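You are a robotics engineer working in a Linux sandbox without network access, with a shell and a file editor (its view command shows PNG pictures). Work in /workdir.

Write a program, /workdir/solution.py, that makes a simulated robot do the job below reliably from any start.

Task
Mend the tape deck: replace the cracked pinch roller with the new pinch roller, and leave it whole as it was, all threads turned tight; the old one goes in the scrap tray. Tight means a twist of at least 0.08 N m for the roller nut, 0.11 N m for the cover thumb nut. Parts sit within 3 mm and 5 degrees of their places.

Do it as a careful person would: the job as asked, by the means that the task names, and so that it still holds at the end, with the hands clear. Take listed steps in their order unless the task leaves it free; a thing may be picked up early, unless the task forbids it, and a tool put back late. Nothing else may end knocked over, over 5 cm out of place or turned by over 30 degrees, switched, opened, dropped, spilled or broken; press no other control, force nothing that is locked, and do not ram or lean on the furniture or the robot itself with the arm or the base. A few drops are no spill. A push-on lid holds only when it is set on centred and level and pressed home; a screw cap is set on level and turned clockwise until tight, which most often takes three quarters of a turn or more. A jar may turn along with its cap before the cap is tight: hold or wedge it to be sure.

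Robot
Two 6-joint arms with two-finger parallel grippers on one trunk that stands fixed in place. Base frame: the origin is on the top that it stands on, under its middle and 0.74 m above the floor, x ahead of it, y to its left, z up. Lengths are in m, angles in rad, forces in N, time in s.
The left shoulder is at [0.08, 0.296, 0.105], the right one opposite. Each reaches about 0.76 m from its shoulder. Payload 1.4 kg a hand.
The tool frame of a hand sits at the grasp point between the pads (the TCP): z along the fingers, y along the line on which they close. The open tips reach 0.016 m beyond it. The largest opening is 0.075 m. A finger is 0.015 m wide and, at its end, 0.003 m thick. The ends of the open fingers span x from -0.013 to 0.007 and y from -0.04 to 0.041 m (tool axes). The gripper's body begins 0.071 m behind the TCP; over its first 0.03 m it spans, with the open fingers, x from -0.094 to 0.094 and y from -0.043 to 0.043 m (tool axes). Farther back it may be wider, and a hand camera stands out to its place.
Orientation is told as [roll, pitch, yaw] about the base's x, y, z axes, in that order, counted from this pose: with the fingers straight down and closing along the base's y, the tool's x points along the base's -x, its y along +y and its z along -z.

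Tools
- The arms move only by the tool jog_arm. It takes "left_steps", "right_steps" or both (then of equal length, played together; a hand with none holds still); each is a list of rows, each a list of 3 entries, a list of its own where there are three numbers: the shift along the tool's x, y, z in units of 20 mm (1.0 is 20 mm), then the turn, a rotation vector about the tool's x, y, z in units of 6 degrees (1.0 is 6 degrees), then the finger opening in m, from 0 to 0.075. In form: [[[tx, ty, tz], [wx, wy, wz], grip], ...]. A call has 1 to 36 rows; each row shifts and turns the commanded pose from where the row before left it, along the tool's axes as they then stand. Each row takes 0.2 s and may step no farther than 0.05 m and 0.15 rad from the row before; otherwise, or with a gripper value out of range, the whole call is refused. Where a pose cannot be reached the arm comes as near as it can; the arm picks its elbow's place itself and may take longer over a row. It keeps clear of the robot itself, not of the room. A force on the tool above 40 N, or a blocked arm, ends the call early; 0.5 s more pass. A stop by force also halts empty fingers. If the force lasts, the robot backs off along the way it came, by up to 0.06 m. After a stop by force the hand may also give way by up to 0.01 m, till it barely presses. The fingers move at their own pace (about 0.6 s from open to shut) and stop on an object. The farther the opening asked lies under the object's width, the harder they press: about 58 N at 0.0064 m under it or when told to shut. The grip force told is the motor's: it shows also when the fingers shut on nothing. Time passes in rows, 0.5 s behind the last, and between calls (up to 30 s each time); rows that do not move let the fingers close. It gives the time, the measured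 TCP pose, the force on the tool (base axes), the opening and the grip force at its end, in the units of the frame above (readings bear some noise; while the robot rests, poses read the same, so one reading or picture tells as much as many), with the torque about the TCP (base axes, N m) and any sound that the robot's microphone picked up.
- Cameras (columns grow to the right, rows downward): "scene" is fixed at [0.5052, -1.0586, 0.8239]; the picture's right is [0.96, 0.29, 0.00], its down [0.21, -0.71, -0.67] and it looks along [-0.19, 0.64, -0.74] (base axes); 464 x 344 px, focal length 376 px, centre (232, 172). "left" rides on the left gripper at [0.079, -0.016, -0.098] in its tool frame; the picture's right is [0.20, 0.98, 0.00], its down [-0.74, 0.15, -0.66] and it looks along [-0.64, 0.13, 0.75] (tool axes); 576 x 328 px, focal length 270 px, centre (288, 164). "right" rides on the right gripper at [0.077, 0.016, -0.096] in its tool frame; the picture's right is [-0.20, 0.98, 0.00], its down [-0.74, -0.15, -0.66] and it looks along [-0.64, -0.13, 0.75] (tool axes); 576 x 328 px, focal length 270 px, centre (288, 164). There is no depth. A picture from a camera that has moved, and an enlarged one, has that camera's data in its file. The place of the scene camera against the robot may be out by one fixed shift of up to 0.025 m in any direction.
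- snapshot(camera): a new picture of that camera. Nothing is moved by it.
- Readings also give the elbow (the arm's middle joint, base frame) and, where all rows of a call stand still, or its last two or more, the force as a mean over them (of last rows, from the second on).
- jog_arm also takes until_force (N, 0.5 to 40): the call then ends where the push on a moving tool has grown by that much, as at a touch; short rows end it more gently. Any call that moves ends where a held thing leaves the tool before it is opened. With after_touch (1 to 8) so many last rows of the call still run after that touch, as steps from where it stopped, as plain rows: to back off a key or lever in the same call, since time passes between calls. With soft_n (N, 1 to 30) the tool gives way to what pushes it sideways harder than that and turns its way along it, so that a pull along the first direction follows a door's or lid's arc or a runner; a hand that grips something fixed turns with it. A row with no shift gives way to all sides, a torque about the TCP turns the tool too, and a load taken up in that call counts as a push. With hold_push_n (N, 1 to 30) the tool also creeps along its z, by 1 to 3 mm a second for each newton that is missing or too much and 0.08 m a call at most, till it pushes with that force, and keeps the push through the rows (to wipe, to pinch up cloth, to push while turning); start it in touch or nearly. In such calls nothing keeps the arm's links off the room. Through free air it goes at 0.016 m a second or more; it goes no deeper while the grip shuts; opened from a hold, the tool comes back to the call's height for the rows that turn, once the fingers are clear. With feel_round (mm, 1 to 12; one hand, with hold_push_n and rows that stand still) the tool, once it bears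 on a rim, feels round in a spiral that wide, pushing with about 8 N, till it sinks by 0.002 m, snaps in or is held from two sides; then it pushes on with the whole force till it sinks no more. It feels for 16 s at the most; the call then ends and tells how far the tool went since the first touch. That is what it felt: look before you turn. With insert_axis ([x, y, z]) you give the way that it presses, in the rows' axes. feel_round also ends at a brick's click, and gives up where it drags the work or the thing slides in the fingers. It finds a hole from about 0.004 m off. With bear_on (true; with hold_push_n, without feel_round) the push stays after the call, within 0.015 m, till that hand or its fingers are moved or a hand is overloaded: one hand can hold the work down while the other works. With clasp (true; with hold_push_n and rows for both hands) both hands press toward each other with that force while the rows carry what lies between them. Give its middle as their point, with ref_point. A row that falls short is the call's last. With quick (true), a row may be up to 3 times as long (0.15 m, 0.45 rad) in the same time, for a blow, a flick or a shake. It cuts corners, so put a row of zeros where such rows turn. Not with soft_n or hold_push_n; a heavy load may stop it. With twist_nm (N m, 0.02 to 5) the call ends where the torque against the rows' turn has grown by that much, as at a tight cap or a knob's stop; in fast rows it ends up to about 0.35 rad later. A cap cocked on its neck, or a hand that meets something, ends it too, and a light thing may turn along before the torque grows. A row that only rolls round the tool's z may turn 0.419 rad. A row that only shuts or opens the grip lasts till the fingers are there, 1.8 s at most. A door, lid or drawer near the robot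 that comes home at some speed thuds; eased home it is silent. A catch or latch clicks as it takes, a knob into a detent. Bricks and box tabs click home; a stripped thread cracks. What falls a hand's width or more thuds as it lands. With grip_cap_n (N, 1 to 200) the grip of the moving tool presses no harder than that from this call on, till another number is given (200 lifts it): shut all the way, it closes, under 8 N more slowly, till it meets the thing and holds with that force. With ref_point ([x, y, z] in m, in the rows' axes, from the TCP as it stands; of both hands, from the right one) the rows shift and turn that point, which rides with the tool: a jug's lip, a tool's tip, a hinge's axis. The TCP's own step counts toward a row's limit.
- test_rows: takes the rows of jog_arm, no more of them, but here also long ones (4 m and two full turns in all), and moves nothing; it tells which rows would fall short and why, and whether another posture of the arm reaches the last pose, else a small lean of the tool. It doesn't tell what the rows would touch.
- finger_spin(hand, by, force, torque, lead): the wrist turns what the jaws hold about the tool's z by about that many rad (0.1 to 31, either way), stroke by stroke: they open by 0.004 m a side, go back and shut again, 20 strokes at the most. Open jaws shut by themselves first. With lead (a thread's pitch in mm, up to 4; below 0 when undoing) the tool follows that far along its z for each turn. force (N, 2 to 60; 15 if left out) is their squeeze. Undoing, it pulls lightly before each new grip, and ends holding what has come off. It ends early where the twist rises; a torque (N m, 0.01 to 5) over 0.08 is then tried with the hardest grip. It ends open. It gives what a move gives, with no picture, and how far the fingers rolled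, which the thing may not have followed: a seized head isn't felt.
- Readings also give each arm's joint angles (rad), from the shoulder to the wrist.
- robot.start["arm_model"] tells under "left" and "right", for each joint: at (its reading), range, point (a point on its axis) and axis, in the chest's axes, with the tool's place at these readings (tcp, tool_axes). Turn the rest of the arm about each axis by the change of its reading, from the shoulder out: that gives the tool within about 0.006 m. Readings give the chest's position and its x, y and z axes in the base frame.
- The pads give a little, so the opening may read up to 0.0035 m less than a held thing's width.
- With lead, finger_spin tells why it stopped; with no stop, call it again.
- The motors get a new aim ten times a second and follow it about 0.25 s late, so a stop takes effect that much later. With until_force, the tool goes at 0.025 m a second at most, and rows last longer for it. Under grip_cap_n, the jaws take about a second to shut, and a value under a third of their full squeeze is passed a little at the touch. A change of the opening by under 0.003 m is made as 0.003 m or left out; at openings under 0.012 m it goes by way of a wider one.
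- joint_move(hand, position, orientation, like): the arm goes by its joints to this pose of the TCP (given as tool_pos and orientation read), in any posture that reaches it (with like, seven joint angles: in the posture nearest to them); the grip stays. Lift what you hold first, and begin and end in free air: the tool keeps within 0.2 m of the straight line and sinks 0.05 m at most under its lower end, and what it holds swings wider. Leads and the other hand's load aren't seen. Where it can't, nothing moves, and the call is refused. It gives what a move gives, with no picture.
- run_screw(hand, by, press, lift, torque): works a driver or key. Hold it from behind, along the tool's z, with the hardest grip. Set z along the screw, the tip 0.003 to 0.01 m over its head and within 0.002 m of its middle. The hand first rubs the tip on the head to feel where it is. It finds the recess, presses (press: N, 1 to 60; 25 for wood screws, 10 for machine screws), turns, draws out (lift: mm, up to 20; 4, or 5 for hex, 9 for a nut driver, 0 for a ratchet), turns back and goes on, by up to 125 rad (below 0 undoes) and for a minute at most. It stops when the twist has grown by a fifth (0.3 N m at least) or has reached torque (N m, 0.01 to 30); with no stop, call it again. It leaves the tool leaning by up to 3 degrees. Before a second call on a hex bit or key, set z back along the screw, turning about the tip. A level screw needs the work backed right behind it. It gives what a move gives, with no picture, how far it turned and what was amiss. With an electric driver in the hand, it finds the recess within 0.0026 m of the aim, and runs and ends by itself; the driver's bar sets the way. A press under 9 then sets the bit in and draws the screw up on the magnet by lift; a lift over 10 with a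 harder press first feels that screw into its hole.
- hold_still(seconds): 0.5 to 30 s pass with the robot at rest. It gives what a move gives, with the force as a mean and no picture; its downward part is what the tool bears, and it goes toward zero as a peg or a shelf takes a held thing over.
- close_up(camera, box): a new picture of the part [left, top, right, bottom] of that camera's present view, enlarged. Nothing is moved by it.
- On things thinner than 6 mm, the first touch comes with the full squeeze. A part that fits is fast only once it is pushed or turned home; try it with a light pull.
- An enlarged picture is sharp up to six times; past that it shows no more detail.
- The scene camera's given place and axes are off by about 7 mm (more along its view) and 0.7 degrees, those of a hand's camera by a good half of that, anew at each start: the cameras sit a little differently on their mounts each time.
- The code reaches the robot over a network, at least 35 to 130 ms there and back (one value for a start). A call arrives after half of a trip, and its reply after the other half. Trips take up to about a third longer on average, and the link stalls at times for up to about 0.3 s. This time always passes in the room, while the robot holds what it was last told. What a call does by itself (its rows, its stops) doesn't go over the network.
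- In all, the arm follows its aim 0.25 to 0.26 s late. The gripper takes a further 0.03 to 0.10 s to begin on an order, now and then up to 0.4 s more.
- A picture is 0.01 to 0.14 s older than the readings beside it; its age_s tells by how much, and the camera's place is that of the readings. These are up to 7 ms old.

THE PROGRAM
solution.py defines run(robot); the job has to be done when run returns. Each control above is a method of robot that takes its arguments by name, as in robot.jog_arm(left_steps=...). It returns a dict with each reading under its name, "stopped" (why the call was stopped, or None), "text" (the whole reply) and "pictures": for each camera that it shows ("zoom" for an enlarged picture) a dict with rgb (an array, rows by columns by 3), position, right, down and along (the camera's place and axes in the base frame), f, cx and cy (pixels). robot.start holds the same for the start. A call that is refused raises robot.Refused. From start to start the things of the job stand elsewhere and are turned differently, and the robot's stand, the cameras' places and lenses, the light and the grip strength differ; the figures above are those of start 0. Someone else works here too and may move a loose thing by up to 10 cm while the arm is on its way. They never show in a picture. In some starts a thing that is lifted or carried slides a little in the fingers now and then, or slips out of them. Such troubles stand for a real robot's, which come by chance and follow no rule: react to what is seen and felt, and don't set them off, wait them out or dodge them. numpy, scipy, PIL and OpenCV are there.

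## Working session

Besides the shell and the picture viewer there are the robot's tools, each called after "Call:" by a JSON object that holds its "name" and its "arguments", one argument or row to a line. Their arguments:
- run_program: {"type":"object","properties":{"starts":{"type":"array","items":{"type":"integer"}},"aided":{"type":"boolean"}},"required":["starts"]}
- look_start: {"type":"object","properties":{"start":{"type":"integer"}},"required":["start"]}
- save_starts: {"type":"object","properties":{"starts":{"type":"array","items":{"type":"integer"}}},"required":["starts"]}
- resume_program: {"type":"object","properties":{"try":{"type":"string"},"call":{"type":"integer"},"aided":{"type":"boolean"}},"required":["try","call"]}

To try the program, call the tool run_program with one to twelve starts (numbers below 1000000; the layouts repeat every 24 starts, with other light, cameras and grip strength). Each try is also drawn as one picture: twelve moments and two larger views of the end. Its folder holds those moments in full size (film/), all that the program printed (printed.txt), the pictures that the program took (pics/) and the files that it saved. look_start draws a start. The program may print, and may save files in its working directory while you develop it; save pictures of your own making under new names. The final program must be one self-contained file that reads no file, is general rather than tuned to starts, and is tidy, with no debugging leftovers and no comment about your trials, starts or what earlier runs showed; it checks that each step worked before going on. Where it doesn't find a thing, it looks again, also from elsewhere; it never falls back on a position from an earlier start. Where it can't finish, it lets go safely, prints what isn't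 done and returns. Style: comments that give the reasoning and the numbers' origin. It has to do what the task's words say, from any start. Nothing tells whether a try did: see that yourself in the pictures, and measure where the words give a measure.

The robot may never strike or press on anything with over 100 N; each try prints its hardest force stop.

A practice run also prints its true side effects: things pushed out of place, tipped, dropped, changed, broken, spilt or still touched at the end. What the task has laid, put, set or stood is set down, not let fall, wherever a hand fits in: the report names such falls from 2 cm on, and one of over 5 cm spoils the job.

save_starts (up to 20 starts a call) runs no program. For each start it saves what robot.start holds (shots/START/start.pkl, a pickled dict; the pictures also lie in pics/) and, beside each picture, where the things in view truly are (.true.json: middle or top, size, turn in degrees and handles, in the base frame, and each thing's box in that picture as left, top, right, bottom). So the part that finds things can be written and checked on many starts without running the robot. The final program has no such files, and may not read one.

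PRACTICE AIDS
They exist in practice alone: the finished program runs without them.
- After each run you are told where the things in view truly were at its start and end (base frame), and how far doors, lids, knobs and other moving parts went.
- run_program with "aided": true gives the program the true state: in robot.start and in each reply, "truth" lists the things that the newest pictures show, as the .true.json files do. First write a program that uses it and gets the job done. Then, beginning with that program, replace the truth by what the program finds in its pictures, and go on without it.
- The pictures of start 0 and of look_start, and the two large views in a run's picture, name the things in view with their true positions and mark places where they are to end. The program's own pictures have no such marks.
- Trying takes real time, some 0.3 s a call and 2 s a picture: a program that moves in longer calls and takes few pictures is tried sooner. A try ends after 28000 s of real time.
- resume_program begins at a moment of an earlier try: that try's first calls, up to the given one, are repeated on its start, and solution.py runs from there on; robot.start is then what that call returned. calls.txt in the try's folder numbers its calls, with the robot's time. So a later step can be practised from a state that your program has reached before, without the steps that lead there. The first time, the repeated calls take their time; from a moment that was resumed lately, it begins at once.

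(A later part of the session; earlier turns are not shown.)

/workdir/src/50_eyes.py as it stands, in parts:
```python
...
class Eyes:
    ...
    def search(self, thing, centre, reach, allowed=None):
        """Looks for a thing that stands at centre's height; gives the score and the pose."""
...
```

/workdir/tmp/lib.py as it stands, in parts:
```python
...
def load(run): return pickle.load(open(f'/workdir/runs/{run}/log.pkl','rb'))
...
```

```bash
cd /workdir && cat src/30_shapes.py src/50_eyes.py dev/harness.py dev/e11.py dev/e16.py
```

```text
# ---------------------------------------------------------------- shapes, in mm, measured from pictures
# Deck frame: the origin is on the table midway between the two cover studs, x runs along the
# cover from the supply side to the take-up side, y towards the reels, z up.

DECK_TOP = 68.5
REEL_TOP = 73.5
STUDS = ((-69.7, 0.4), (70.1, 0.4))
SPINDLE = (19.8, -3.9)
COVER_FOOT = 69


def deck_outline(eye):
    parts = [rectangle(-78.2, 78.2, -36.2, 36.9, DECK_TOP + 0.2, 5, 1),         # the dark plate
             line((-169, -46.6, DECK_TOP), (169, -46.6, DECK_TOP), (0, -1, 0), 50, 0),
             line((-169, 221.7, DECK_TOP), (169, 221.7, DECK_TOP), (0, 1, 0), 50, 0)]
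    for side in (-1, 1):
        reel = circle((88 * side, 138, REEL_TOP), 43.55, 48, 1)
        reel[facing(reel, eye), 2] = DECK_TOP * MM      # its near side shows its foot
        parts += [reel, circle((140 * side, 30, 85.7), 11, 16, 0)]
        if side * eye[0] < 169 * MM:                    # a wooden cheek, seen from the inside
            parts += [line((169.15 * side, -46, DECK_TOP), (169.15 * side, 221, DECK_TOP), (side, 0, 0), 40, -1),
                      line((181.4 * side, -46, 69.85), (181.4 * side, 221, 69.85), (side, 0, 0), 40, 1)]
    return np.vstack(parts)


# The deck's plan, for searching, and what stands on it and can hide its edges.
DECK_PLAN = np.vstack([rectangle(-181.4, 181.4, -46.6, 221.7, 0, 8, 0),
                       circle((-88, 138, 0), 43.55, 48, 0), circle((88, 138, 0), 43.55, 48, 0)])
DECK_SOLID = box(-182, 182, -47, 222, 0, 70)
FIXTURES = [drum(-70, 0, 5, 68, 123), drum(70, 0, 5, 68, 123), box(-51, -19, 0, 18, 68, 89),
            drum(20, 17, 3, 68, 91), drum(20, -4, 3, 68, 103)]
# The knobs and the reels' hubs look much like loose rings.
KNOBS = [drum(x * side, y, 12, 68, top) for side in (-1, 1) for x, y, top in ((140, 30, 86), (88, 138, 88))]
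# The hand also keeps off the reels, the keys along the front, and the leaflet that leans behind the deck.
OBSTACLES = [DECK_SOLID, *FIXTURES, *KNOBS, drum(-88, 138, 45, 68, 74), drum(88, 138, 45, 68, 74),
             box(-170, 170, -62, -47, 0, 60),
             np.vstack([box(-330, 330, 250, 500, 0, 1), box(-330, 330, 330, 500, 269, 270)])]


class Part:
    """A loose part. Its frame lies in the middle of its underside, and its heading is the hand's yaw
    when gripped. place is its pose in the deck frame; while it is carried, held is its pose in the
    tool frame. home is where it belongs. Coming down there it meets its pin at the height tip,
    and at the height clear it is free to go sideways. berth is its own free spot on the deck."""
    berth_yaw = None

    def __init__(self, name, home, tip, clear, berth):
        self.name, self.home, self.tip, self.clear = name, np.array(home) * MM, tip * MM, clear * MM
        self.berth = np.r_[berth, DECK_TOP] * MM
        self.place, self.held = level(self.home), None

    def on_pin(self):
        return np.linalg.norm(self.place[:2, 3] - self.home[:2]) < 4 * MM


class Ring(Part):
    """A round part with a bore; radii are those of the circles on its top."""
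    yaws = (0,)
    yaw_within = 4 * DEG
    grip_height = 18 * MM       # the fingertips, 16 mm beyond the TCP, stay 2 mm above the underside

    def __init__(self, name, radii, height, home, tip, berth):
        super().__init__(name, home, tip, tip + 6, berth)
        self.width, self.height = 2 * radii[0] * MM, height * MM
        self.face = np.vstack([circle((0, 0, height), radius, int(4 * radius) + 12, 0) for radius in radii])
        self.solid = drum(0, 0, radii[0] + 0.5, 0, height)
        self.rest = self.home[2]

    def outline(self, eye):
        return self.face


class Nut(Ring):
    """A ring with a thread; set on its stud, it rests all its turns above its seat."""
    TURNS = 6

    def __init__(self, name, radii, height, home, tip, berth, pitch):
        super().__init__(name, radii, height, home, tip, berth)
        self.pitch = pitch * MM
        self.rest += self.TURNS * self.pitch


class Cover(Part):
    """The head cover. It is hollow: its top plate meets the studs' tips."""
    width, height, rest = 56 * MM, 41 * MM, COVER_FOOT * MM
    berth_yaw = 90 * DEG        # between the reels
    yaws = np.arange(0, 180, 2) * DEG
    yaw_within = 0.5 * DEG      # 0.6 mm at the studs
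    grip_height = 22 * MM       # held low, so that the hand can lift it over the studs without leaning
    label, rim = rectangle(-52.1, 52.1, -12.2, 12.2, 42.1, 3, -1), rectangle(-86, 86, -28, 28, 41, 5, 0)
    face = np.vstack([label, rim])
    solid = box(-86, 86, -28, 28, 0, 42)

    def __init__(self):
        super().__init__('head cover', (*np.mean(STUDS, axis=0), COVER_FOOT), 85, 130, (0, 132))

    def outline(self, eye):
        holes = [circle((x, 0, 41), 3.5, 12, 0) for x in (-70, 70)]
        return np.vstack([self.label, self.rim[~facing(self.rim, eye)], *holes])


# The scrap tray, 130 by 100 mm: points that are red, and a band round it that is not.
TRAY_FLOOR = 4 * MM
TRAY_INSIDE = np.stack(np.meshgrid(np.linspace(-60, 60, 16), np.linspace(-45, 45, 12), [0]), -1).reshape(-1, 3) * MM
TRAY_AROUND = np.vstack([rectangle(-65 - d, 65 + d, -50 - d, 50 + d, 0, 6, 0)[:, :3] for d in (10, 18)])

# A finger's outline in the tool frame, y counted from its inner face: the outer edge
# from the tip upwards, and the inner face's edge across the tip and up its far side.
FINGER_OUTER = np.array([(6.8, 2.76, 16.2), (6.86, 7.71, -12.0), (6.88, 23.29, -49.5)])
FINGER_INNER = np.array([(6.22, 0.07, 15.46), (-4.14, 0.07, 15.62), (-15.7, 0.07, 2.85), (-36.6, 0, -21.7)])
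FINGER_ROOT = np.array([(8, 26, -58), (8, 0, -58), (-50, 0, -40)])


def finger_outline(opening):
    parts = []
    for side in (-1, 1):
        outer, inner = ((p + [0, opening / 2 / MM, 0]) * [1, side, 1] for p in (FINGER_OUTER, FINGER_INNER))
        parts += [line(outer[0], outer[1], (0, side, 0), 20, 1), line(outer[1], outer[2], (0, side, 0), 16, 1)]
        if side < 0 or opening > 0.042:                 # else the camera is behind that inner face
            parts += [line(inner[0], inner[1], (0, -side, 0), 8, 1), line(inner[1], inner[2], (0, -side, 0), 14, 1)]
        parts.append(line(0.9 * outer[0] + 0.1 * inner[0], 0.4 * outer[0] + 0.6 * inner[0], (0.3, 0, 1), 3, 1))
    return np.vstack(parts)


def hand_solids(opening):
    solids = [box(-50, 12, -70, 70, -75, -57)]
    for side in (-1, 1):
        for corners in (np.vstack([FINGER_OUTER[:2], FINGER_INNER]),
                        np.vstack([FINGER_OUTER[1:], FINGER_INNER[2:], FINGER_ROOT])):
            solids.append((corners * MM + [0, opening / 2, 0]) * [1, side, 1])
    return solids



def hand_bodies(opening):
    """The fingers, the gripper's body, its camera and the wrist, for keeping them clear."""
    side = max(45, opening / 2 / MM + 26)
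    return [*hand_solids(opening)[1:], box(-62, 10, -side, side, -75, -56), box(-94, 10, -45, 45, -101, -68),
            box(62, 96, 0, 32, -115, -80), drum(-44, 0, 45, -260, -100)]


# ---------------------------------------------------------------- the hand camera

class Eyes:
    """Finds the hand's true pose over the deck, and the loose things, in the hand camera's pictures."""

    def __init__(self, robot, arm, things):
        self.robot, self.arm, self.things = robot, arm, things
        # The pose of the tool in the camera's axes: as told at first, then as the fingers show.
        self.tool_view = inverse(Picture(robot.start['pictures']['right']).camera) @ read_pose(robot.start)
        self.picture = None

    def snapshot(self, camera='right'):
        return Picture(self.robot.snapshot(camera=camera)['pictures'][camera])

    def close_up(self, view, point, zoom):
        half = self.picture.size / zoom / 2
        middle = np.clip(self.picture.project(view, point), half, self.picture.size - half)
        corners = np.round(np.r_[middle - half, middle + half]).astype(int).tolist()
        return Picture(self.robot.close_up(camera='right', box=corners)['pictures']['zoom'])

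    def view(self):
        return self.tool_view @ inverse(self.arm.pose())

    def hand_mask(self, picture):
        return picture.mask(self.tool_view, hand_solids(self.arm.opening))

    def pose_of(self, thing):
        return thing.place if thing.held is None else self.arm.pose() @ thing.held

    def solids(self, but=None):
        return [apply(self.pose_of(thing), thing.solid) for thing in self.things
                if thing is not but and self.pose_of(thing) is not None]

    def fit_fingers(self):
        """The camera sits up to 12 mm and half a degree off its told place; the fingers show where."""
        self.picture = self.snapshot()
        samples, pose = finger_outline(self.arm.opening), self.tool_view
        for picture, reaches in ((self.picture, (16, 10, 6, 4, 2)), (self.close_up(pose, (0, 0, 0), 2.6), (5, 3, 2))):
            fit = Fit(picture, np.eye(4), pose, lambda view: samples[picture.shows(view, samples[:, :3])],
                      [6 * MM] * 3 + [0.25 * DEG] * 3, reaches)
            pose = fit.pose
        log('fingers %.2f' % fit.share, inverse(pose)[:3, 3] / MM)  # DEV
        if fit.share > 0.7:
            self.tool_view = pose
        return fit.share > 0.7

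    def track(self, spread, reaches):
        """Fits the deck in the picture, from the arm's idea of its pose. Gives the fit and the true pose."""
        picture, tool = self.picture, self.arm.pose()
        hand_mask, solids = self.hand_mask(picture), FIXTURES + self.solids()
        # The deck is fitted as a body that turns about the place of the fingertips.
        pivot = frame(tool[:3, 3])

        def outline(pivot_view):
            deck_view = pivot_view @ inverse(pivot)
            samples = deck_outline(inverse(deck_view)[:3, 3])
            samples = samples[picture.shows(deck_view, samples[:, :3], hand_mask | picture.mask(deck_view, solids))]
            samples[:, :3] -= pivot[:3, 3]
            return samples

        fit = Fit(picture, self.view(), pivot, outline, np.repeat(spread, 3), reaches)
        return fit, pivot @ inverse(fit.pose) @ tool

    def look(self, refit=False):
        """Takes a picture and corrects the arm's idea of its pose by what it shows of the deck."""
        self.picture = self.snapshot()
        fit, tool = self.track((2 * MM, 0.6 * DEG), (6, 4, 2.5, 1.5))
        log('  look %.2f %d' % (fit.share, fit.count), difference(tool, self.arm.pose())[:3] / MM, (difference(tool, self.arm.pose())[3:] / DEG).round(1))  # DEV
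        good = fit.share > 0.7 and fit.count > 20
        if good:
            self.arm.learn(tool, refit and fit.count > 70)
        return good

    def catch_deck(self, tries):
        """The same from a rough idea, by fits from guesses ever farther off. At first the wrist's
        joints are out by up to 6 degrees, and the scene camera's idea of the deck by up to 70 mm."""
        arm, chance = self.arm, np.random.default_rng(0)
        correction = arm.correction
        for k in range(tries):
            reach = min(20 + 0.3 * k, 90) * MM
            arm.correction = correction + chance.uniform(-1, 1, 6) * [reach, reach, 0, *[3 * DEG] * 3] * (k > 0)
            fit, tool = self.track((20 * MM, 5 * DEG), (16, 14, 10, 8, 6, 4, 2.5, 1.5))
            arm.correction = correction
            if fit.share > 0.78 and fit.count > 90:     # a wrong fit finds up to two thirds of the edges
                log('  caught %d %.2f %d' % (k, fit.share, fit.count), difference(tool, arm.pose())[:3] / MM)  # DEV
                arm.learn(tool, True)
                return True
        return False

    def fit(self, thing, world, guess, spread, picture=None):
        """Fits a thing in a close-up of the latest picture; world is the view of its pose's frame."""
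        if picture is None:
            extent = np.ptp(self.picture.project(world @ guess, thing.face[:, :3]), axis=0)
            zoom = np.min(self.picture.size / (extent + 30))
            picture = self.close_up(world @ guess, (0, 0, thing.height), min(zoom, 3.5)) if zoom > 1.5 else self.picture
        hidden = self.hand_mask(picture)

        def outline(view):
            samples = thing.outline(inverse(view)[:3, 3])
            return samples[picture.shows(view, samples[:, :3], hidden)]

        pixel = np.linalg.norm(apply(world @ guess, (0, 0, 0))) / picture.focal
        reaches = np.maximum(np.array([3, 2, 1.2, 0.8, 0.8]) * MM / pixel, 2)
        fit = Fit(picture, world, guess, outline, spread, reaches, least_contrast=5)
        fit.picture, fit.good = picture, fit.share > 0.55 and fit.count > 0.3 * len(thing.face)
        log('  fit', thing.name, '%.2f %d/%d' % (fit.share, fit.count, len(thing.face)), fit.pose[:3, 3] / MM, 'd', difference(fit.pose, guess)[:3] / MM, (difference(fit.pose, guess)[3:] / DEG).round(1))  # DEV
        return fit

    def measure(self, thing, guess=None):
        """Refines where a thing stands; tells whether it is there."""
        guess = thing.place if guess is None else guess
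        # Heights on the deck are known; the table's is known less well, so far from the deck.
        rise = 0.2 * MM if guess[2, 3] > 0.05 else 3 * MM
        fit = self.fit(thing, self.view(), guess, [3 * MM, 3 * MM, rise, 0.05 * DEG, 0.05 * DEG, 3 * DEG])
        if fit.good:
            thing.place = fit.pose
        return fit.good

    def gauge(self, thing, heights):
        """Finds how high a thing sits on its pin, near one of the heights; tells whether it is there."""
        fits, picture = [], None
        for height in heights:
            guess = level((*thing.home[:2], height), 0 if isinstance(thing, Cover) else heading(thing.place))
            fits.append(self.fit(thing, self.view(), guess, [0.4 * MM, 0.4 * MM, 3 * MM, 1e-3, 1e-3, 1 * DEG], picture))
            picture = fits[-1].picture
        best = max(fits, key=lambda fit: fit.count)
        good = best.good and np.linalg.norm(best.pose[:2, 3] - thing.home[:2]) < 2 * MM
        if good:
            thing.place = best.pose
        return good

    def measure_held(self, thing):
        """Checks how a thing sits in the fingers, and takes it in if it has slid."""
        fit = self.fit(thing, self.tool_view, thing.held, [2 * MM, 2 * MM, 0.2 * MM, 0.1 * DEG, 0.1 * DEG, 2 * DEG])
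        if fit.good and np.linalg.norm(difference(fit.pose, thing.held)[:3]) < 0.6 * MM:
            thing.held = fit.pose
            return True
        # Between flat pads it can only shift along them and pivot about the closing line.
        fit = self.fit(thing, self.tool_view, thing.held, [2 * MM, 0.5 * MM, 2 * MM, 0.3 * DEG, 4 * DEG, 1 * DEG],
                       fit.picture)
        if fit.good:
            thing.held = fit.pose
        return fit.good

    def search(self, thing, centre, reach, allowed=None):
        """Looks for a thing that stands at centre's height; gives the score and the pose."""
        view, hidden = self.view(), self.hand_mask(self.picture)
        if centre[2] < 0.05:
            hidden |= self.picture.mask(view, [DECK_SOLID])
        size = np.abs(thing.face[:, :2]).max()
        top = TopView(self.picture, view, centre + [0, 0, thing.height], reach + size, 1 * MM, hidden)
        free = np.linalg.norm((top.points - centre)[..., :2], axis=2) < reach
        if allowed is not None:
            free &= allowed(top.points)
        score, pose = top.find(thing.face, thing.yaws, free)
        log('  search', thing.name, '%.2f' % score, pose[:3, 3] / MM)  # DEV
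        # Both ends of the cover look alike: it is taken to lie nearly the way it did.
        yaw = 0 if thing.place is None else heading(thing.place)
        if len(thing.yaws) > 1:
            yaw += wrapped(2 * (heading(pose) - yaw)) / 2
        return score, level(pose[:3, 3] - [0, 0, thing.height], yaw)

    def search_tray(self, centre, reach):
        """The score and the pose of a red oblong on the table: up to 1 for its inside and 1 for around it."""
        view = self.view()
        hidden = self.hand_mask(self.picture) | self.picture.mask(view, [DECK_SOLID, *self.solids()])
        top = TopView(self.picture, view, np.r_[centre[:2], 0.014], reach + 0.09, 3 * MM, hidden)
        # Its red is over 1.8 times its green in any light; the table's is under 1.3 times.
        red = np.where(top.colour[..., 0] > 1.55 * top.colour[..., 1], 1.0, -1.0)[..., None] * top.seen[..., None]

        def score_map(pose):
            return (top.scores(red, apply(pose, TRAY_INSIDE), np.ones((len(TRAY_INSIDE), 1)))
                    - top.scores(red, apply(pose, TRAY_AROUND), np.ones((len(TRAY_AROUND), 1))))

        near = np.linalg.norm(top.points[..., :2] - centre[:2], axis=2) < reach
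        score, pose = top.best(score_map, np.arange(0, 180, 6) * DEG, near)
        log('  tray %.2f' % score, pose[:3, 3] / MM, '%.0f' % (heading(pose) / DEG))  # DEV
        return score, raised(pose, TRAY_FLOOR - pose[2, 3])


# ======== dev harness
import pickle, time, traceback
np.set_printoptions(precision=1, suppress=True, linewidth=250)
OUT=open('trace.txt','w')
class Rec:
    def __init__(s,r): s.r=r;s.start=r.start;s.Refused=r.Refused;s.log=[('start',{},r.start)];s.t=0;s.base=0
    def __getattr__(s,name):
        def f(**k):
            r=getattr(s.r,name)(**k);s.t=r.get('time',s.t)
            s.log.append((name,k,dict(r,state=JOB and (JOB.hand.arm.pose(),JOB.hand.eyes.tool_view,JOB.hand.arm.opening))))
            ex={a:v for a,v in r.items() if not a.startswith(('left_','right_','chest','text','pictures','truth','time','right joints allow','taken','stopped in','stops so')) and v is not None and name not in('close_up','test_rows')}
            if ex: log('   !!',name,str(ex)[:250])
            return r
        return f
    def save(s): pickle.dump(s.log,open('log.pkl','wb'))
REC=None;JOB=None;T0=time.time()
def truth(robot,key='nut'):
    for n,k,r in robot.log[::-1]:
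        if 'truth' in r: return [(t['name'][:9],t['centre'],t['yaw'],t['tilt']) for t in r['truth'] if key in t['name'] and 'centre' in t]
def log(*a): print(f'[{REC.base+len(REC.log)-1} {REC.t:.0f}s]',*a,file=OUT,flush=True)
def show(arm,tag,target=None,*more):
    P=arm.pose();r=arm.reading
    tilt=np.degrees(turn_vector(P[:3,:3]@upright((0,0,0),yaw_of(P))[:3,:3].T))[:2]
    log(tag,*(('p',P[:3,3]*1e3) if target is None else('err',difference(P,target)[:3]*1e3)),'yaw %.1f'%np.degrees(yaw_of(P)),'tilt',tilt,'F',*r['right_ft_force'],'M',*r['right_moment'],'w %.1f'%(arm.opening*1e3),r['right_grip_force'],*more)
import io
class Pick(pickle.Pickler):
    def persistent_id(s,o):
        if o is REC: return 'robot'
        if isinstance(o,type) and o.__name__ in CLASSES: return o.__name__
class Unpick(pickle.Unpickler):
    def persistent_load(s,p): return REC if p=='robot' else globals()[p]
CLASSES='Job Arm Eyes Kinematics Ring Cover Nut Hand Picture'.split()
def savestate(name,job):
    with open(name+'.pkl','wb') as f: Pick(f).dump((job,REC.base+len(REC.log)-1))
    log('STATE',name,'real %.0f'%(time.time()-T0))
def loadstate(f):
    global JOB
    JOB,REC.base=Unpick(open('/workdir/runs/'+f+'.pkl','rb')).load();return JOB
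def fresh(robot):
    global JOB
    JOB=Job(robot);return JOB
def dosteps(job,a=0,b=99):
    for i,(name,step) in list(enumerate(job.steps()))[a:b]:
        log('=====',i,name);step();savestate('s%d'%i,job)
def run(robot):
    global REC
    REC=Rec(robot)
    try: main(REC)
    except Exception:
        log(traceback.format_exc()[-900:]);print('EXC',traceback.format_exc().splitlines()[-1])
    finally: REC.save()
def main(robot):
    job=fresh(robot)
    try: dosteps(job)
    finally: job.hand.retire()
import re
def main(robot):
    job=fresh(robot);dosteps(job,0,2);hand=job.hand;arm=hand.arm;r=job.new_roller;out={}
    hand.travel(upright((-0.26,0.09,0.155),arm.easy_yaw(np.array([-0.26,0.09,0]))),0.047)
    for pt,sides in (((-231,5),(0,12,-12)),((-245,45),(0,)),((-402,69),(0,)),((-378,-10),(0,))):
        r.place=level((pt[0]*MM,pt[1]*MM,0));p=r.place[:3,3]
        for side in sides:
          for lean in (0,15,30,45,-15,-30,-45):
            for roll in range(-110,111,10):
                g=hand.grasp(r,arm.easy_yaw(p)+roll*DEG,lean*DEG);g=frame(g[:3,3],turn([0,side*DEG,0])@g[:3,:3])
                if not hand.reachable([g]): continue
                route=arm.path([*hand.route(backed(g,0.031)),g],0.08,0.42);n=len(route);q=route[-1];more=[]
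                for size in (4,8,12):
                    for d in ((1,0,0),(0,1,0),(-1,0,0),(0,-1,0),(0,0,-1)):
                        more.append(arm.joints_for(frame(g[:3,3]+size*MM*np.array(d),g[:3,:3]),q))
                rows,_=arm.rows([*route,*more])
                out[pt,side,lean,roll]=(len(rows)-15,robot.r.test_rows(right_steps=rows[:36])['text'],g)
    pickle.dump(out,open('oracle.pkl','wb'))
    probes=[]
    for z in (19,47):
        for yaw in (0,45,75,90,105,120,135):
            y=0.075
            hand.travel(upright((0.262,y,z*MM),yaw*DEG),0.047)
            for x in np.arange(256,180,-6):
                arm.move(upright((x*MM,y,z*MM),yaw*DEG),pace=3*MM)
                if arm.pose()[0,3]>(x+6)*MM: break
            hand.eyes.look();show(arm,'probe %d %d'%(z,yaw));probes.append((z,yaw,arm.pose(),arm.opening,arm.reading['right_ft_force'],arm.reading['right_moment']))
            arm.move(upright((0.262,y,z*MM),yaw*DEG))
            pickle.dump(probes,open('probes.pkl','wb'))
    hand.retire()
```

```bash
cd /workdir && cat tmp/lib.py && cat tmp/t8.py && cat dev/build.sh && ls runs | tail -20 && cat runs/024_start20/trace.txt | tail -40
```

```text
import glob,pickle,sys,time,os
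for f in sorted(glob.glob('/workdir/src/[0-6]*.py')): exec(compile(open(f).read(),f,'exec'))
np.set_printoptions(precision=2, suppress=True, linewidth=200)
def log(*a): print(*a)
def show(*a): pass
class Unpick(pickle.Unpickler):
    def persistent_load(s,p): return None if p=='robot' else globals()[p]
def loadstate(f): return Unpick(open('/workdir/runs/'+f+'.pkl','rb')).load()[0]
def load(run): return pickle.load(open(f'/workdir/runs/{run}/log.pkl','rb'))
def views(L,idx):
    out=[]
    for i in idx:
        n,k,r=L[i];P,tv,op=r['state'];out.append((tv@inverse(P),Picture(list(r['pictures'].values())[0]),tv,op))
    return out
def multi(x0,make,pics,reaches=(10,6,4,3),least=6):
    x=np.array(x0,float)
    for reach in reaches:
        obs=[]
        for view,p,tv,op in pics:
            s=make(x,inverse(view)[:3,3]);ok=p.shows(view,s[:,:3],p.mask(tv,hand_solids(op)))
            if ok.sum()<3:continue
            px,nr=p.normals(view,s);o,c=p.edges(px,nr,s[:,9],reach);ok&=c>least
            obs.append((view,p,ok,(px+o[:,None]*nr)[ok],nr[ok],inverse(view)[:3,3]))
        f=lambda x:np.concatenate([((p.project(v,make(x,e)[ok,:3])-g)*n).sum(1) for v,p,ok,g,n,e in obs])
        r=least_squares(f,x,loss='cauchy',f_scale=reach/4);x=r.x
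    return x,round(np.median(np.abs(r.fun)),2),len(r.fun)
def overlay(pics,shapes,name,cols=3,fx=1.0):
    ims=[]
    for view,p,tv,op in pics:
        im=cv2.resize((255*(p.rgb[...,::-1]/255)**.6).astype(np.uint8),None,fx=fx,fy=fx,interpolation=cv2.INTER_CUBIC)
        for s in shapes:
            for u in (p.project(view,s[:,:3])+.5)*fx-.5:cv2.circle(im,tuple(np.round(u).astype(int).tolist()),1,(0,255,0),-1)
        ims.append(cv2.resize(im,(int(576*fx),int(328*fx))))
    while len(ims)%cols: ims.append(0*ims[0])
    cv2.imwrite(name,np.vstack([np.hstack(ims[i:i+cols]) for i in range(0,len(ims),cols)]))
def plot(name,grid,ylim,w=500,h=130):
    """grid[r][c]=(title,[(x,y,colour)],vlines)"""
    rows=[]
    for row in grid:
        ims=[]
        for title,series,vl in row:
            im=np.full((h,w,3),255,np.uint8);xs=np.concatenate([np.asarray(s[0],float) for s in series]);x0,x1=xs.min(),xs.max()+1e-9
            X=lambda x:int(5+(x-x0)/(x1-x0)*(w-10));Y=lambda y:int(h/2-np.clip(y/ylim,-1,1)*(h/2-2))
            for y in (-.5,0,.5): cv2.line(im,(0,Y(y*ylim)),(w,Y(y*ylim)),(200,200,200) if y else (120,120,120))
            for x in vl: cv2.line(im,(X(x),0),(X(x),h),(0,0,255))
            for xs,ys,col in series:
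                for x,y in zip(xs,ys): cv2.circle(im,(X(x),Y(y)),2,col,-1)
            cv2.putText(im,title,(3,12),0,.4,(0,0,0));cv2.rectangle(im,(0,0),(w-1,h-1),(0,0,0));ims.append(im)
        rows.append(np.hstack(ims))
    cv2.imwrite(name,np.vstack(rows))
def commands(L):
    K=Kinematics(L[0][2]);P=read_pose(L[0][2]);q=np.array(L[0][2]['right_joint angles'])[K.JOINTS];out={}
    for i,(n,k,r) in enumerate(L):
        if n=='jog_arm':
            qs=[]
            for s,w,g in k['right_steps']:
                P=P@frame(np.array(s)*0.02,turn(np.array(w)*6*DEG));q=K.solve(P,q,K.low,K.high);qs.append(q)
            rough=np.array(r['right_joint angles'])[K.JOINTS];m=K.solve(read_pose(r),rough,rough-.02,rough+.02)
            if r['stopped'] or 'short by' in r['text']: P=read_pose(r);q=m
            out[i]=(np.array(qs),m)
    return out
exec(open('/workdir/tmp/lib.py').read())
job=loadstate('021_start20/s6');arm=job.hand.arm;hand=job.hand
arm.allows=lambda p:True
r=job.new_roller
for point in ((-120,72,68.5),(-125,-10,68.5),(-275,125,0)):
  for lean in (0,15,-15,30,-30,-40):
    r.place=level((0,0,0));r.held=inverse(hand.grasp(r,0,lean*DEG))@r.place;hand.carried=r
    p=np.array(point)*MM
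    ways=hand.reachable([hand.holding_at(p,y) for y in hand.yaws_at(p)])
    print(point,lean,len(ways),end=' ')
    try: hand.choose(ways,r,p[2],lambda pose:raised(pose,.03))
    except Failure as e: print(e)
#!/bin/bash
cd /workdir; cat src/[0-6]*.py dev/harness.py "$@" > solution.py; python3 -m py_compile solution.py && echo built
021_start0
021_start14
021_start19
021_start20
021_start5
021_start8
022_start19
022_start5
022_start8
023_start0
023_start1
023_start11
023_start14
023_start15
023_start19
023_start2
023_start20
023_start3
023_start5
024_start20
[0 0s] ===== 0 find the deck
[5 6s] fingers 0.90 [ 74.6  12.1 -94.1]
[5 6s]   caught 1 0.93 139 [14.  17.4  0.4]
[5 6s] STATE s0 real 8
[5 6s] ===== 1 measure the arm against the deck
[9 12s]   caught 0 0.94 208 [ 0.6 -0.8 -0.9]
[11 15s]   caught 0 1.00 160 [-0.7  1.7 -0.1]
[15 22s]   caught 0 0.95 127 [ 1.6 -1.9  0.6]
[15 22s] offsets [ 0.  -0.2 -0.   1.3 -0.5 -0.6]
[15 22s] STATE s1 real 25
[22 166s]   look 0.00 0 [0. 0. 0.] [0. 0. 0.]
[22 166s] probe 19 0 p [261.   77.7  38. ] yaw -1.1 tilt [  4.  -11.8] F 0.4 -0.3 2.8 M -0.05 0.03 0.03 w 46.9 0.1
[28 176s]   look 0.00 0 [0. 0. 0.] [0. 0. 0.]
[28 176s] probe 19 45 p [250.2  74.8  32.1] yaw 45.8 tilt [ 3.6 -8.5] F -1.5 0.3 0.8 M 0.0 -0.03 0.03 w 46.9 0.0
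[30 182s]    !! jog_arm {'the right upper arm leant on something, up to 6 N': ''}
[31 183s]    !! jog_arm {'the right upper arm leant on something, up to 5 N': ''}
[33 185s]   look 0.00 0 [0. 0. 0.] [0. 0. 0.]
[33 185s] probe 19 75 p [259.4  78.5  29.1] yaw 75.8 tilt [ 3.4 -7.4] F 2.0 -1.4 4.1 M 0.07 0.08 -0.06 w 46.9 0.0
[34 186s]    !! jog_arm {'the right upper arm leant on something, up to 6 N': ''}
[37 192s]   look 0.00 0 [0. 0. 0.] [0. 0. 0.]
[37 192s] probe 19 90 p [267.2  79.5  22.4] yaw 90.9 tilt [ 2.8 -6. ] F -0.9 0.4 -0.3 M -0.07 -0.08 -0.03 w 46.9 0.0
[41 198s]   look 0.00 0 [0. 0. 0.] [0. 0. 0.]
[41 198s] probe 19 105 p [275.3  82.   39.3] yaw 105.7 tilt [ 2.6 -7.1] F 0.6 1.0 6.6 M -0.11 -0.26 0.04 w 47.3 0.4
[45 205s]   look 0.00 0 [0. 0. 0.] [0. 0. 0.]
[45 205s] probe 19 120 p [272.2  81.3  21.9] yaw 119.0 tilt [ 1.7 -3.7] F 4.6 -1.4 0.6 M 0.24 0.31 -0.43 w 46.6 0.0
[47 208s]    !! jog_arm {'right hand out of reach, approached as far as the arm can': 'row 5 (row 5: joint 4 at its end (1 is at the shoulder); short by 0.012 m and 0.017 rad)'}
[47 208s] Traceback (most recent call last):
  File "solution.py", line 1530, in run
    try: main(REC)
         ~~~~^^^^^
  File "solution.py", line 1556, in main
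    hand.travel(upright((0.262,y,z*MM),yaw*DEG),0.047)
    ~~~~~~~~~~~^^^^^^^^^^^^^^^^^^^^^^^^^^^^^^^^^^^^^^^
  File "solution.py", line 966, in travel
    self.move(*route)
    ~~~~~~~~~^^^^^^^^
  File "solution.py", line 937, in move
    raise Failure(f"the hand was stopped: {self.arm.reading['stopped'] or 'out of reach'}")
<run_path>.Failure: the hand was stopped: out of reach
```

```bash
cd /workdir && grep -h "leant" runs/023_*/trace.txt runs/021_*/trace.txt runs/022_*/trace.txt | head; grep -c "leant" runs/023_*/trace.txt; cat > tmp/t9.py <<'EOF'
exec(open('/workdir/tmp/lib.py').read())
import re
O=pickle.load(open('runs/024_start20/oracle.pkl','rb'))
ex=[v[1] for v in O.values() if 'short' in v[1]]
print(len(O));print(ex[0][:900]);print(ex[len(ex)//2][:900])
EOF
python3 tmp/t9.py
```

```text
runs/023_start0/trace.txt:0
runs/023_start1/trace.txt:0
runs/023_start11/trace.txt:0
runs/023_start14/trace.txt:0
runs/023_start15/trace.txt:0
runs/023_start19/trace.txt:0
runs/023_start2/trace.txt:0
runs/023_start20/trace.txt:0
runs/023_start3/trace.txt:0
runs/023_start5/trace.txt:0
818
right hand would fall short: row 9, 10, 11, 12, 13, 14, 15, 16, 17, 18, 19, 20, 21, 22, 23, 24, 25 (row 9: the arm would meet the robot's body; short by 0.021 m and 0.0 rad; no clear posture reaches the last pose from here; it does with the tool turned by [-0.122, 0.227, 0.0] rad about the base axes)
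right hand would fall short: row 6, 7, 8, 9, 10, 11, 12, 13, 14, 15, 16, 17, 18, 19, 20, 21, 22 (row 6: the arm would meet the robot's body; short by 0.047 m and 0.035 rad; no clear posture reaches the last pose from here; it does with the tool turned by [-0.035, 0.262, -0.035] rad about the base axes)
```

```bash
cd /workdir && for s in 3 5 14 15; do echo == $s; grep -E "wrench" runs/023_start$s/trace.txt | cut -c1-200 | awk '{print}' | sed -E 's/p \[.*M / M /' | tail -42 | cut -c1-150 | head -45; done | head -120
```

```text
== 3
[406 761s] wrench -4.9 deg 0.04  M 0.12 0.13 0.04 w 22.6 38.8 [('roller nu', [0.308, -0.399, 0.099], -56.0, 0)]
[407 762s] wrench -5.2 deg 0.00  M 0.17 0.15 0.0 w 22.2 36.8 [('roller nu', [0.308, -0.399, 0.099], -56.0, 0)]
[408 764s] wrench -4.0 deg 0.14  M 0.01 0.04 0.14 w 21.8 35.4 [('roller nu', [0.308, -0.4, 0.099], -56.0, 0)]
[409 766s] wrench -2.9 deg 0.39  M -0.06 0.07 0.39 w 22.2 36.4 [('roller nu', [0.308, -0.4, 0.099], -56.0, 0)]
[410 767s] wrench -2.9 deg 0.40  M -0.05 0.01 0.4 w 22.2 38.3 [('roller nu', [0.308, -0.4, 0.099], -56.0, 0)]
[524 954s] wrench -4.4 deg 0.09  M 0.09 0.13 0.09 w 21.8 39.7 [('cover thu', [0.248, -0.332, 0.116], -25.0, 0), ('cover thu', [0.387, -0.
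[525 956s] wrench -3.8 deg 0.23  M -0.16 -0.02 0.23 w 21.8 40.2 [('cover thu', [0.248, -0.332, 0.116], -28.0, 0), ('cover thu', [0.387, -0.
[526 957s] wrench -3.6 deg 0.24  M 0.09 0.08 0.24 w 21.8 40.0 [('cover thu', [0.248, -0.332, 0.116], -31.0, 0), ('cover thu', [0.387, -0.
[624 1126s] wrench -4.8 deg 0.09  M -0.15 -0.1 0.09 w 21.8 39.3 [('cover thu', [0.248, -0.332, 0.116], -31.0, 0), ('cover thu', [0.346, -0.
[625 1128s] wrench -5.4 deg 0.02  M -0.06 0.08 0.02 w 21.5 37.0 [('cover thu', [0.248, -0.332, 0.116], -31.0, 0), ('cover thu', [0.346, -0.4
[626 1129s] wrench -4.8 deg 0.09  M 0.12 0.06 0.09 w 21.1 35.3 [('cover thu', [0.248, -0.332, 0.116], -31.0, 0), ('cover thu', [0.346, -0.4
[627 1131s] wrench -3.5 deg 0.27  M -0.14 0.0 0.27 w 21.1 35.3 [('cover thu', [0.248, -0.332, 0.116], -31.0, 0), ('cover thu', [0.346, -0
[628 1132s] wrench -3.1 deg 0.38  M -0.14 0.03 0.38 w 21.5 36.6 [('cover thu', [0.248, -0.332, 0.116], -31.0, 0), ('cover thu', [0.346, -0
== 5
[438 782s] wrench -3.1 deg 0.31  M 0.06 0.07 0.31 w 22.7 42.3 [('roller nu', [0.309, -0.398, 0.099], -70.0, 0)]
[439 784s] wrench -3.7 deg 0.30  M 0.01 0.01 0.3 w 22.9 42.8 [('roller nu', [0.309, -0.398, 0.099], -70.0, 0)]
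[563 977s] wrench -3.9 deg 0.21  M 0.04 0.05 0.21 w 21.2 41.1 [('cover thu', [0.249, -0.332, 0.116], -31.0, 0), ('cover thu', [0.389, -0.
[564 978s] wrench -3.6 deg 0.20  M 0.08 0.07 0.2 w 21.2 41.8 [('cover thu', [0.249, -0.332, 0.116], -34.0, 0), ('cover thu', [0.389, -0.
[565 980s] wrench -3.5 deg 0.24  M 0.05 0.06 0.24 w 21.2 41.0 [('cover thu', [0.249, -0.332, 0.116], -38.0, 0), ('cover thu', [0.389, -0
[566 982s] wrench -3.3 deg 0.25  M -0.01 0.0 0.25 w 21.2 41.7 [('cover thu', [0.249, -0.332, 0.116], -41.0, 0), ('cover thu', [0.389, -0.
[658 1150s] wrench -5.2 deg 0.01  M -0.06 -0.09 0.01 w 21.1 40.8 [('cover thu', [0.249, -0.332, 0.116], -41.0, 0), ('cover thu', [0.347, 
[659 1152s] wrench -5.1 deg 0.03  M 0.12 0.12 0.03 w 21.1 39.5 [('cover thu', [0.249, -0.332, 0.116], -41.0, 0), ('cover thu', [0.347, -0.
[660 1153s] wrench -4.9 deg 0.07  M 0.03 0.02 0.07 w 20.9 39.4 [('cover thu', [0.249, -0.332, 0.116], -41.0, 0), ('cover thu', [0.347, -0.
[661 1155s] wrench -4.4 deg 0.12  M 0.2 0.08 0.12 w 20.9 38.9 [('cover thu', [0.249, -0.332, 0.116], -41.0, 0), ('cover thu', [0.347, -0.4
[662 1156s] wrench -4.2 deg 0.19  M 0.08 0.08 0.19 w 20.9 39.5 [('cover thu', [0.249, -0.332, 0.116], -41.0, 0), ('cover thu', [0.347, -0
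[663 1158s] wrench -3.8 deg 0.21  M 0.26 0.05 0.21 w 21.1 39.4 [('cover thu', [0.249, -0.332, 0.116], -41.0, 0), ('cover thu', [0.347, -0
[664 1160s] wrench -3.6 deg 0.25  M 0.18 -0.1 0.25 w 21.1 40.4 [('cover thu', [0.249, -0.332, 0.116], -41.0, 0), ('cover thu', [0.347, -
== 14
[417 773s] wrench -3.7 deg 0.27  M -0.18 -0.04 0.27 w 22.0 41.3 [('roller nu', [0.308, -0.4, 0.099], -82.0, 0)]
[418 775s] wrench -2.8 deg 0.38  M -0.12 0.03 0.38 w 22.3 41.9 [('roller nu', [0.308, -0.4, 0.099], -82.0, 0)]
[526 959s] wrench -4.1 deg 0.19  M 0.14 0.05 0.19 w 21.2 42.8 [('cover thu', [0.248, -0.332, 0.116], -29.0, 0), ('cover thu', [0.386, -0.
[527 960s] wrench -4.0 deg 0.19  M -0.09 0.0 0.19 w 21.2 43.4 [('cover thu', [0.248, -0.332, 0.116], -32.0, 0), ('cover thu', [0.386, -0.38
[528 962s] wrench -3.6 deg 0.23  M -0.04 0.09 0.23 w 21.6 43.4 [('cover thu', [0.248, -0.332, 0.116], -36.0, 0), ('cover thu', [0.386, -0.3
[529 964s] wrench -3.4 deg 0.29  M -0.01 0.07 0.29 w 21.6 44.1 [('cover thu', [0.248, -0.332, 0.116], -38.0, 0), ('cover thu', [0.386, -0
[620 1132s] wrench -4.0 deg 0.19  M 0.09 0.05 0.19 w 22.0 41.5 [('cover thu', [0.248, -0.332, 0.116], -38.0, 0), ('cover thu', [0.345, -0.
[621 1134s] wrench -4.5 deg 0.10  M 0.14 0.11 0.1 w 22.0 41.3 [('cover thu', [0.248, -0.332, 0.116], -38.0, 0), ('cover thu', [0.345, -0.4
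[622 1135s] wrench -4.9 deg 0.12  M 0.04 0.04 0.12 w 21.6 39.5 [('cover thu', [0.248, -0.332, 0.116], -38.0, 0), ('cover thu', [0.345, -
[623 1137s] wrench -5.6 deg -0.03  M -0.05 0.02 -0.03 w 21.2 37.3 [('cover thu', [0.248, -0.332, 0.116], -38.0, 0), ('cover thu', [0.345,
[624 1138s] wrench -4.5 deg 0.07  M 0.07 0.07 0.07 w 20.9 36.5 [('cover thu', [0.248, -0.332, 0.116], -38.0, 0), ('cover thu', [0.345, -0.
[625 1140s] wrench -3.7 deg 0.23  M 0.08 0.04 0.23 w 20.9 36.3 [('cover thu', [0.248, -0.332, 0.116], -38.0, 0), ('cover thu', [0.345, -0
[626 1142s] wrench -3.5 deg 0.26  M 0.07 -0.01 0.26 w 21.2 37.1 [('cover thu', [0.248, -0.332, 0.116], -38.0, 0), ('cover thu', [0.345, -0
== 15
[430 768s] wrench -3.5 deg 0.30  M -0.15 -0.02 0.3 w 22.8 43.7 [('roller nu', [0.307, -0.4, 0.099], -69.0, 0)]
[431 769s] wrench -3.7 deg 0.28  M -0.15 -0.03 0.28 w 22.8 44.0 [('roller nu', [0.307, -0.4, 0.099], -69.0, 0)]
[546 960s] wrench -4.2 deg 0.14  M 0.02 0.02 0.14 w 21.1 43.4 [('cover thu', [0.248, -0.333, 0.116], -31.0, 0), ('cover thu', [0.388, -0.
[547 961s] wrench -4.0 deg 0.22  M -0.32 -0.13 0.22 w 21.5 43.6 [('cover thu', [0.248, -0.333, 0.116], -35.0, 0), ('cover thu', [0.388, -0
[548 963s] wrench -3.5 deg 0.25  M -0.08 -0.04 0.25 w 21.5 43.5 [('cover thu', [0.248, -0.333, 0.116], -38.0, 0), ('cover thu', [0.388, 
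[648 1134s] wrench -5.0 deg 0.05  M -0.12 -0.05 0.05 w 21.5 42.2 [('cover thu', [0.248, -0.333, 0.116], -38.0, 0), ('cover thu', [0.345, -
[649 1136s] wrench -4.9 deg 0.01  M -0.03 -0.03 0.01 w 21.1 41.2 [('cover thu', [0.248, -0.333, 0.116], -38.0, 0), ('cover thu', [0.345, -
[650 1137s] wrench -4.4 deg 0.16  M -0.08 -0.03 0.16 w 20.8 40.2 [('cover thu', [0.248, -0.333, 0.116], -38.0, 0), ('cover thu', [0.345, 
[651 1139s] wrench -3.9 deg 0.18  M 0.22 0.04 0.18 w 20.8 40.1 [('cover thu', [0.248, -0.333, 0.116], -38.0, 0), ('cover thu', [0.345, -
[652 1140s] wrench -3.6 deg 0.24  M 0.16 -0.07 0.24 w 20.8 40.4 [('cover thu', [0.248, -0.333, 0.116], -38.0, 0), ('cover thu', [0.345, 
[653 1142s] wrench -3.4 deg 0.27  M 0.11 -0.03 0.27 w 21.1 40.8 [('cover thu', [0.248, -0.333, 0.116], -38.0, 0), ('cover thu', [0.345, 
```

```bash
cd /workdir && ls runs/023_start3 | head -30; cat runs/023_start3/printed.txt | head; tail -3 runs/023_start3/calls.txt; grep -n -B12 -A6 "wrench" runs/023_start3/trace.txt | head -40 | cut -c1-220
```

```text
calls.txt
film
film.png
log.pkl
pics
printed.txt
s0.pkl
s1.pkl
s10.pkl
s11.pkl
s12.pkl
s13.pkl
s2.pkl
s3.pkl
s4.pkl
s5.pkl
s6.pkl
s7.pkl
s8.pkl
s9.pkl
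solution.py
trace.txt
628 1132.3 s jog_arm
629 1133.3 s jog_arm
630 1134.9 s jog_arm
317-[392 737s]   fit roller nut 0.70 58/83 [19.8 -3.8 94. ] d [0.  0.1 0. ] [-0. -0. -0.]
318-[392 737s] [('roller nu', [0.308, -0.4, 0.099], 107.0, 0)]
319-[394 743s]    !! jog_arm {'stopped': 'stopped in row 14 (right hand): the torque grew by the amount asked; the commanded pose is now the measured one'}
320-[394 743s] turned 6.01 err [-1.4  1.1 -1.8] yaw -21.5 tilt [-0.3  0.2] F -0.1 0.8 -0.1 M -0.06 0.03 -0.06 w 23.0 17.9
321-[397 750s] back err [0.4 0.4 1. ] yaw 147.2 tilt [ 0.3 -0.7] F 0.0 0.1 0.2 M 0.03 -0.01 0.01 w 38.2 0.1
322-[398 750s]   look 0.99 173 [-0.2  0.8  0.2] [-0.1 -0.   0.1]
323-[399 750s]   fit roller nut 0.70 58/83 [19.9 -3.8 93.6] d [ 0.1  0.1 -0.1] [-0. -0. -0.]
324-[399 750s] [('roller nu', [0.308, -0.4, 0.099], -56.0, 0)]
325-[401 755s] back err [-0.3  0.6 -3.1] yaw 74.1 tilt [0.  0.2] F 0.1 -1.0 0.5 M -0.01 -0.01 0.02 w 38.2 0.1
326-[402 756s]     pulse [ 0.3 -0.6  3.1  0.3] [-12.  -0.   0.  -0.] [-22.4   0.5  -0.8  -2.2] [1.34, 1.58, 2.12, 1.5]
327-[403 757s]     pulse [ 0.5 -0.6 -2.4  0.2] [10.4 -0.   0.  -0. ] [19.8  0.  -0.9  0.1] [1.16, 1.58, 2.12, 1.5]
328-[404 758s]     pulse [ 0.4 -0.8  2.5  0.2] [-9.4  0.   5.4 -0. ] [-14.5  -1.    8.2   1.9] [1.04, 1.58, 2.01, 1.5]
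329:[406 761s] wrench -4.9 deg 0.04 p [ 18.8  -4.  112.8] yaw 69.1 tilt [-0.  -0.2] F 0.0 -1.0 -0.5 M 0.12 0.13 0.04 w 22.6 38.8 [('roller nu', [0.308, -0.399, 0.099], -56.0, 0)]
330:[407 762s] wrench -5.2 deg 0.00 p [ 19.1  -3.3 112.8] yaw 63.9 tilt [ 0.  -0.2] F 0.0 -1.0 0.6 M 0.17 0.15 0.0 w 22.2 36.8 [('roller nu', [0.308, -0.399, 0.099], -56.0, 0)]
331:[408 764s] wrench -4.0 deg 0.14 p [ 19.6  -2.7 112.7] yaw 59.9 tilt [-0.  -0.1] F 1.1 0.4 -0.1 M 0.01 0.04 0.14 w 21.8 35.4 [('roller nu', [0.308, -0.4, 0.099], -56.0, 0)]
332:[409 766s] wrench -2.9 deg 0.39 p [ 19.8  -2.3 112.7] yaw 57.1 tilt [-0.1 -0.1] F -0.4 -0.4 0.6 M -0.06 0.07 0.39 w 22.2 36.4 [('roller nu', [0.308, -0.4, 0.099], -56.0, 0)]
333:[410 767s] wrench -2.9 deg 0.40 p [ 20.2  -2.1 112.5] yaw 54.1 tilt [-0.1  0. ] F 0.8 0.0 0.8 M -0.05 0.01 0.4 w 22.2 38.3 [('roller nu', [0.308, -0.4, 0.099], -56.0, 0)]
334-[411 768s] STATE s10 real 1611
335-[411 768s] ===== 11 put on the cover
336-[414 772s]   look 0.87 150 [ 1.8 -0.4  0.6] [-0.4 -0.5 -0.1]
337-[414 772s]   search head cover 0.84 [ -0.6 132.3 109.1]
338-[414 772s]   fit head cover 0.98 163/174 [ -0.5 132.2  68. ] d [ 0.1 -0.1 -0.1] [-0.   0.   0.2]
339-[416 776s]   look 0.95 97 [ 0.2  0.4 -0.2] [ 0.  -0.2 -0.1]
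--
429-[510 933s]     pulse [0.2 0.1 1.6 0. ] [-8.9 -0.   0.  -0. ] [-10.1   0.4   2.6   3. ] [1.2, 1.66, 1.58, 1.5]
430-[511 933s]   look 0.96 128 [ 0.   0.  -0.2] [0. 0. 0.]
431-[512 933s]   fit left thumb nut 0.79 62/78 [-69.9   0.2 110.9] d [-0.2 -0.2 -0. ] [ 0. -0.  0.]
432-[512 933s] [('cover thu', [0.248, -0.332, 0.117], 112.0, 0), ('cover thu', [0.387, -0.387, 0.075], 31.0, 0)]
433-[514 938s]    !! jog_arm {'stopped': 'stopped in row 12 (right hand): the torque grew by the amount asked; the commanded pose is now the measured one'}
434-[514 938s] turned 6.06 err [-1.5  0.6 -0.7] yaw 23.4 tilt [-1.5  0.4] F 0.1 -1.0 0.0 M 0.07 -0.04 -0.19 w 21.8 15.6
435-[517 946s] back err [-0.2  1.3 -0.6] yaw 162.7 tilt [ 0.5 -0.2] F 0.3 -0.8 0.6 M 0.03 0.03 0.02 w 36.7 0.0
436-[518 946s]   look 0.97 128 [-0.1  0.   0.5] [0.1 0.  0. ]
437-[519 946s]   fit left thumb nut 0.74 58/78 [-69.9   0.2 110.7] d [-0.2 -0.2  0.1] [ 0. -0. -0.]
438-[519 946s] [('cover thu', [0.248, -0.332, 0.116], -21.0, 0), ('cover thu', [0.387, -0.387, 0.075], 31.0, 0)]
439-[521 950s] back err [ 0.3  0.1 -2. ] yaw 85.9 tilt [-0.2  0.3] F 0.8 -0.1 1.0 M 0.01 0.0 -0.01 w 36.7 0.1
440-[522 951s]     pulse [-0.3 -0.1  2.   0.7] [-11.9   0.   -0.   -0. ] [-19.4   0.1  -3.9  -4.2] [0.97, 1.66, 1.58, 1.5]
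441:[524 954s] wrench -4.4 deg 0.09 p [-70.8   0.3 129.8] yaw 81.7 tilt [ 0.2 -0.1] F 0.7 -0.6 -0.1 M 0.09 0.13 0.09 w 21.8 39.7 [('cover thu', [0.248, -0.332, 0.116], -25.0, 0), ('cover thu', [0.387, -0.387, 0.075], 31.
442:[525 956s] wrench -3.8 deg 0.23 p [-70.8   0.3 129.7] yaw 77.9 tilt [-0.1  0.1] F 0.4 0.5 0.2 M -0.16 -0.02 0.23 w 21.8 40.2 [('cover thu', [0.248, -0.332, 0.116], -28.0, 0), ('cover thu', [0.387, -0.387, 0.075], 31.
443:[526 957s] wrench -3.6 deg 0.24 p [-70.8   0.3 129.8] yaw 74.3 tilt [-0.4  0.5] F -0.2 0.0 -0.3 M 0.09 0.08 0.24 w 21.8 40.0 [('cover thu', [0.248, -0.332, 0.116], -31.0, 0), ('cover thu', [0.387, -0.387, 0.075], 31.
444-[527 958s] STATE s12 real 1979
```

```bash
cd /workdir && cat > tmp/t9.py <<'EOF'
exec(open('/workdir/tmp/lib.py').read())
import re
O=pickle.load(open('runs/024_start20/oracle.pkl','rb'))
T={}
for (pt,side,lean,roll),(n,text,g) in O.items():
    m=re.search(r'fall short: row ([\d, ]+)',text)
    if not m: c='#'
    else:
        rows=[int(x) for x in m.group(1).replace(',',' ').split()]
        first=rows[0]
        c='.' if first<n else ('-' if first==n else str((first-n-1)//5))
        if 'joint' in text.split('(')[1][:30] : c=c if c!='.' else 'j'
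    T.setdefault((pt,side,lean),{})[roll]=c
for k in sorted(T): print('%-26s'%str(k),''.join(T[k].get(r,' ') for r in range(-110,111,10)))
EOF
python3 tmp/t9.py
```

```text
((-402, 69), 0, -45)         ........   .2####20  
((-402, 69), 0, -30)        ..........---00220--- 
((-402, 69), 0, -15)       ................--.....
((-402, 69), 0, 0)         .......................
((-402, 69), 0, 15)        00-0...................
((-402, 69), 0, 30)        ####0-.................
((-402, 69), 0, 45)        #####0-.       ........
((-378, -10), 0, -45)         #####       112##   
((-378, -10), 0, -30)       #########....01###### 
((-378, -10), 0, -15)      ######212#2...12#######
((-378, -10), 0, 0)        #####21............2###
((-378, -10), 0, 15)       #####0-..............##
((-378, -10), 0, 30)       ####2-...............##
((-378, -10), 0, 45)       ####2-................#
((-245, 45), 0, -45)           ---         ###    
((-245, 45), 0, -30)         #22##1-.   ..######  
((-245, 45), 0, -15)       #########2.....2#######
((-245, 45), 0, 0)         ###########----######20
((-245, 45), 0, 15)        #####################1-
((-245, 45), 0, 30)        ###################2.0.
((-245, 45), 0, 45)        ##################.....
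((-231, 5), -12, -45)             .         ...   
((-231, 5), -12, -30)          ......      ....---
((-231, 5), -12, -15)        ......#1..........---
((-231, 5), -12, 0)        ..-.12####-............
((-231, 5), -12, 15)       ..11#######1-----......
((-231, 5), -12, 30)       ..2############1--.....
((-231, 5), -12, 45)       .###############2......
((-231, 5), 0, -45)             ..         ..     
((-231, 5), 0, -30)          ......       .....-  
((-231, 5), 0, -15)        ---.....-..............
((-231, 5), 0, 0)          ....12##2-......---....
((-231, 5), 0, 15)         ..1#######0-------.....
((-231, 5), 0, 30)         .2###########221--.....
((-231, 5), 0, 45)         ################1-.....
((-231, 5), 12, -45)          ...         .       
((-231, 5), 12, -30)       -......       .....    
((-231, 5), 12, -15)       -....................  
((-231, 5), 12, 0)         .-112###-......---.....
((-231, 5), 12, 15)        .2#######------0---....
((-231, 5), 12, 30)        2#############210-.....
((-231, 5), 12, 45)        ###############21-.....
```

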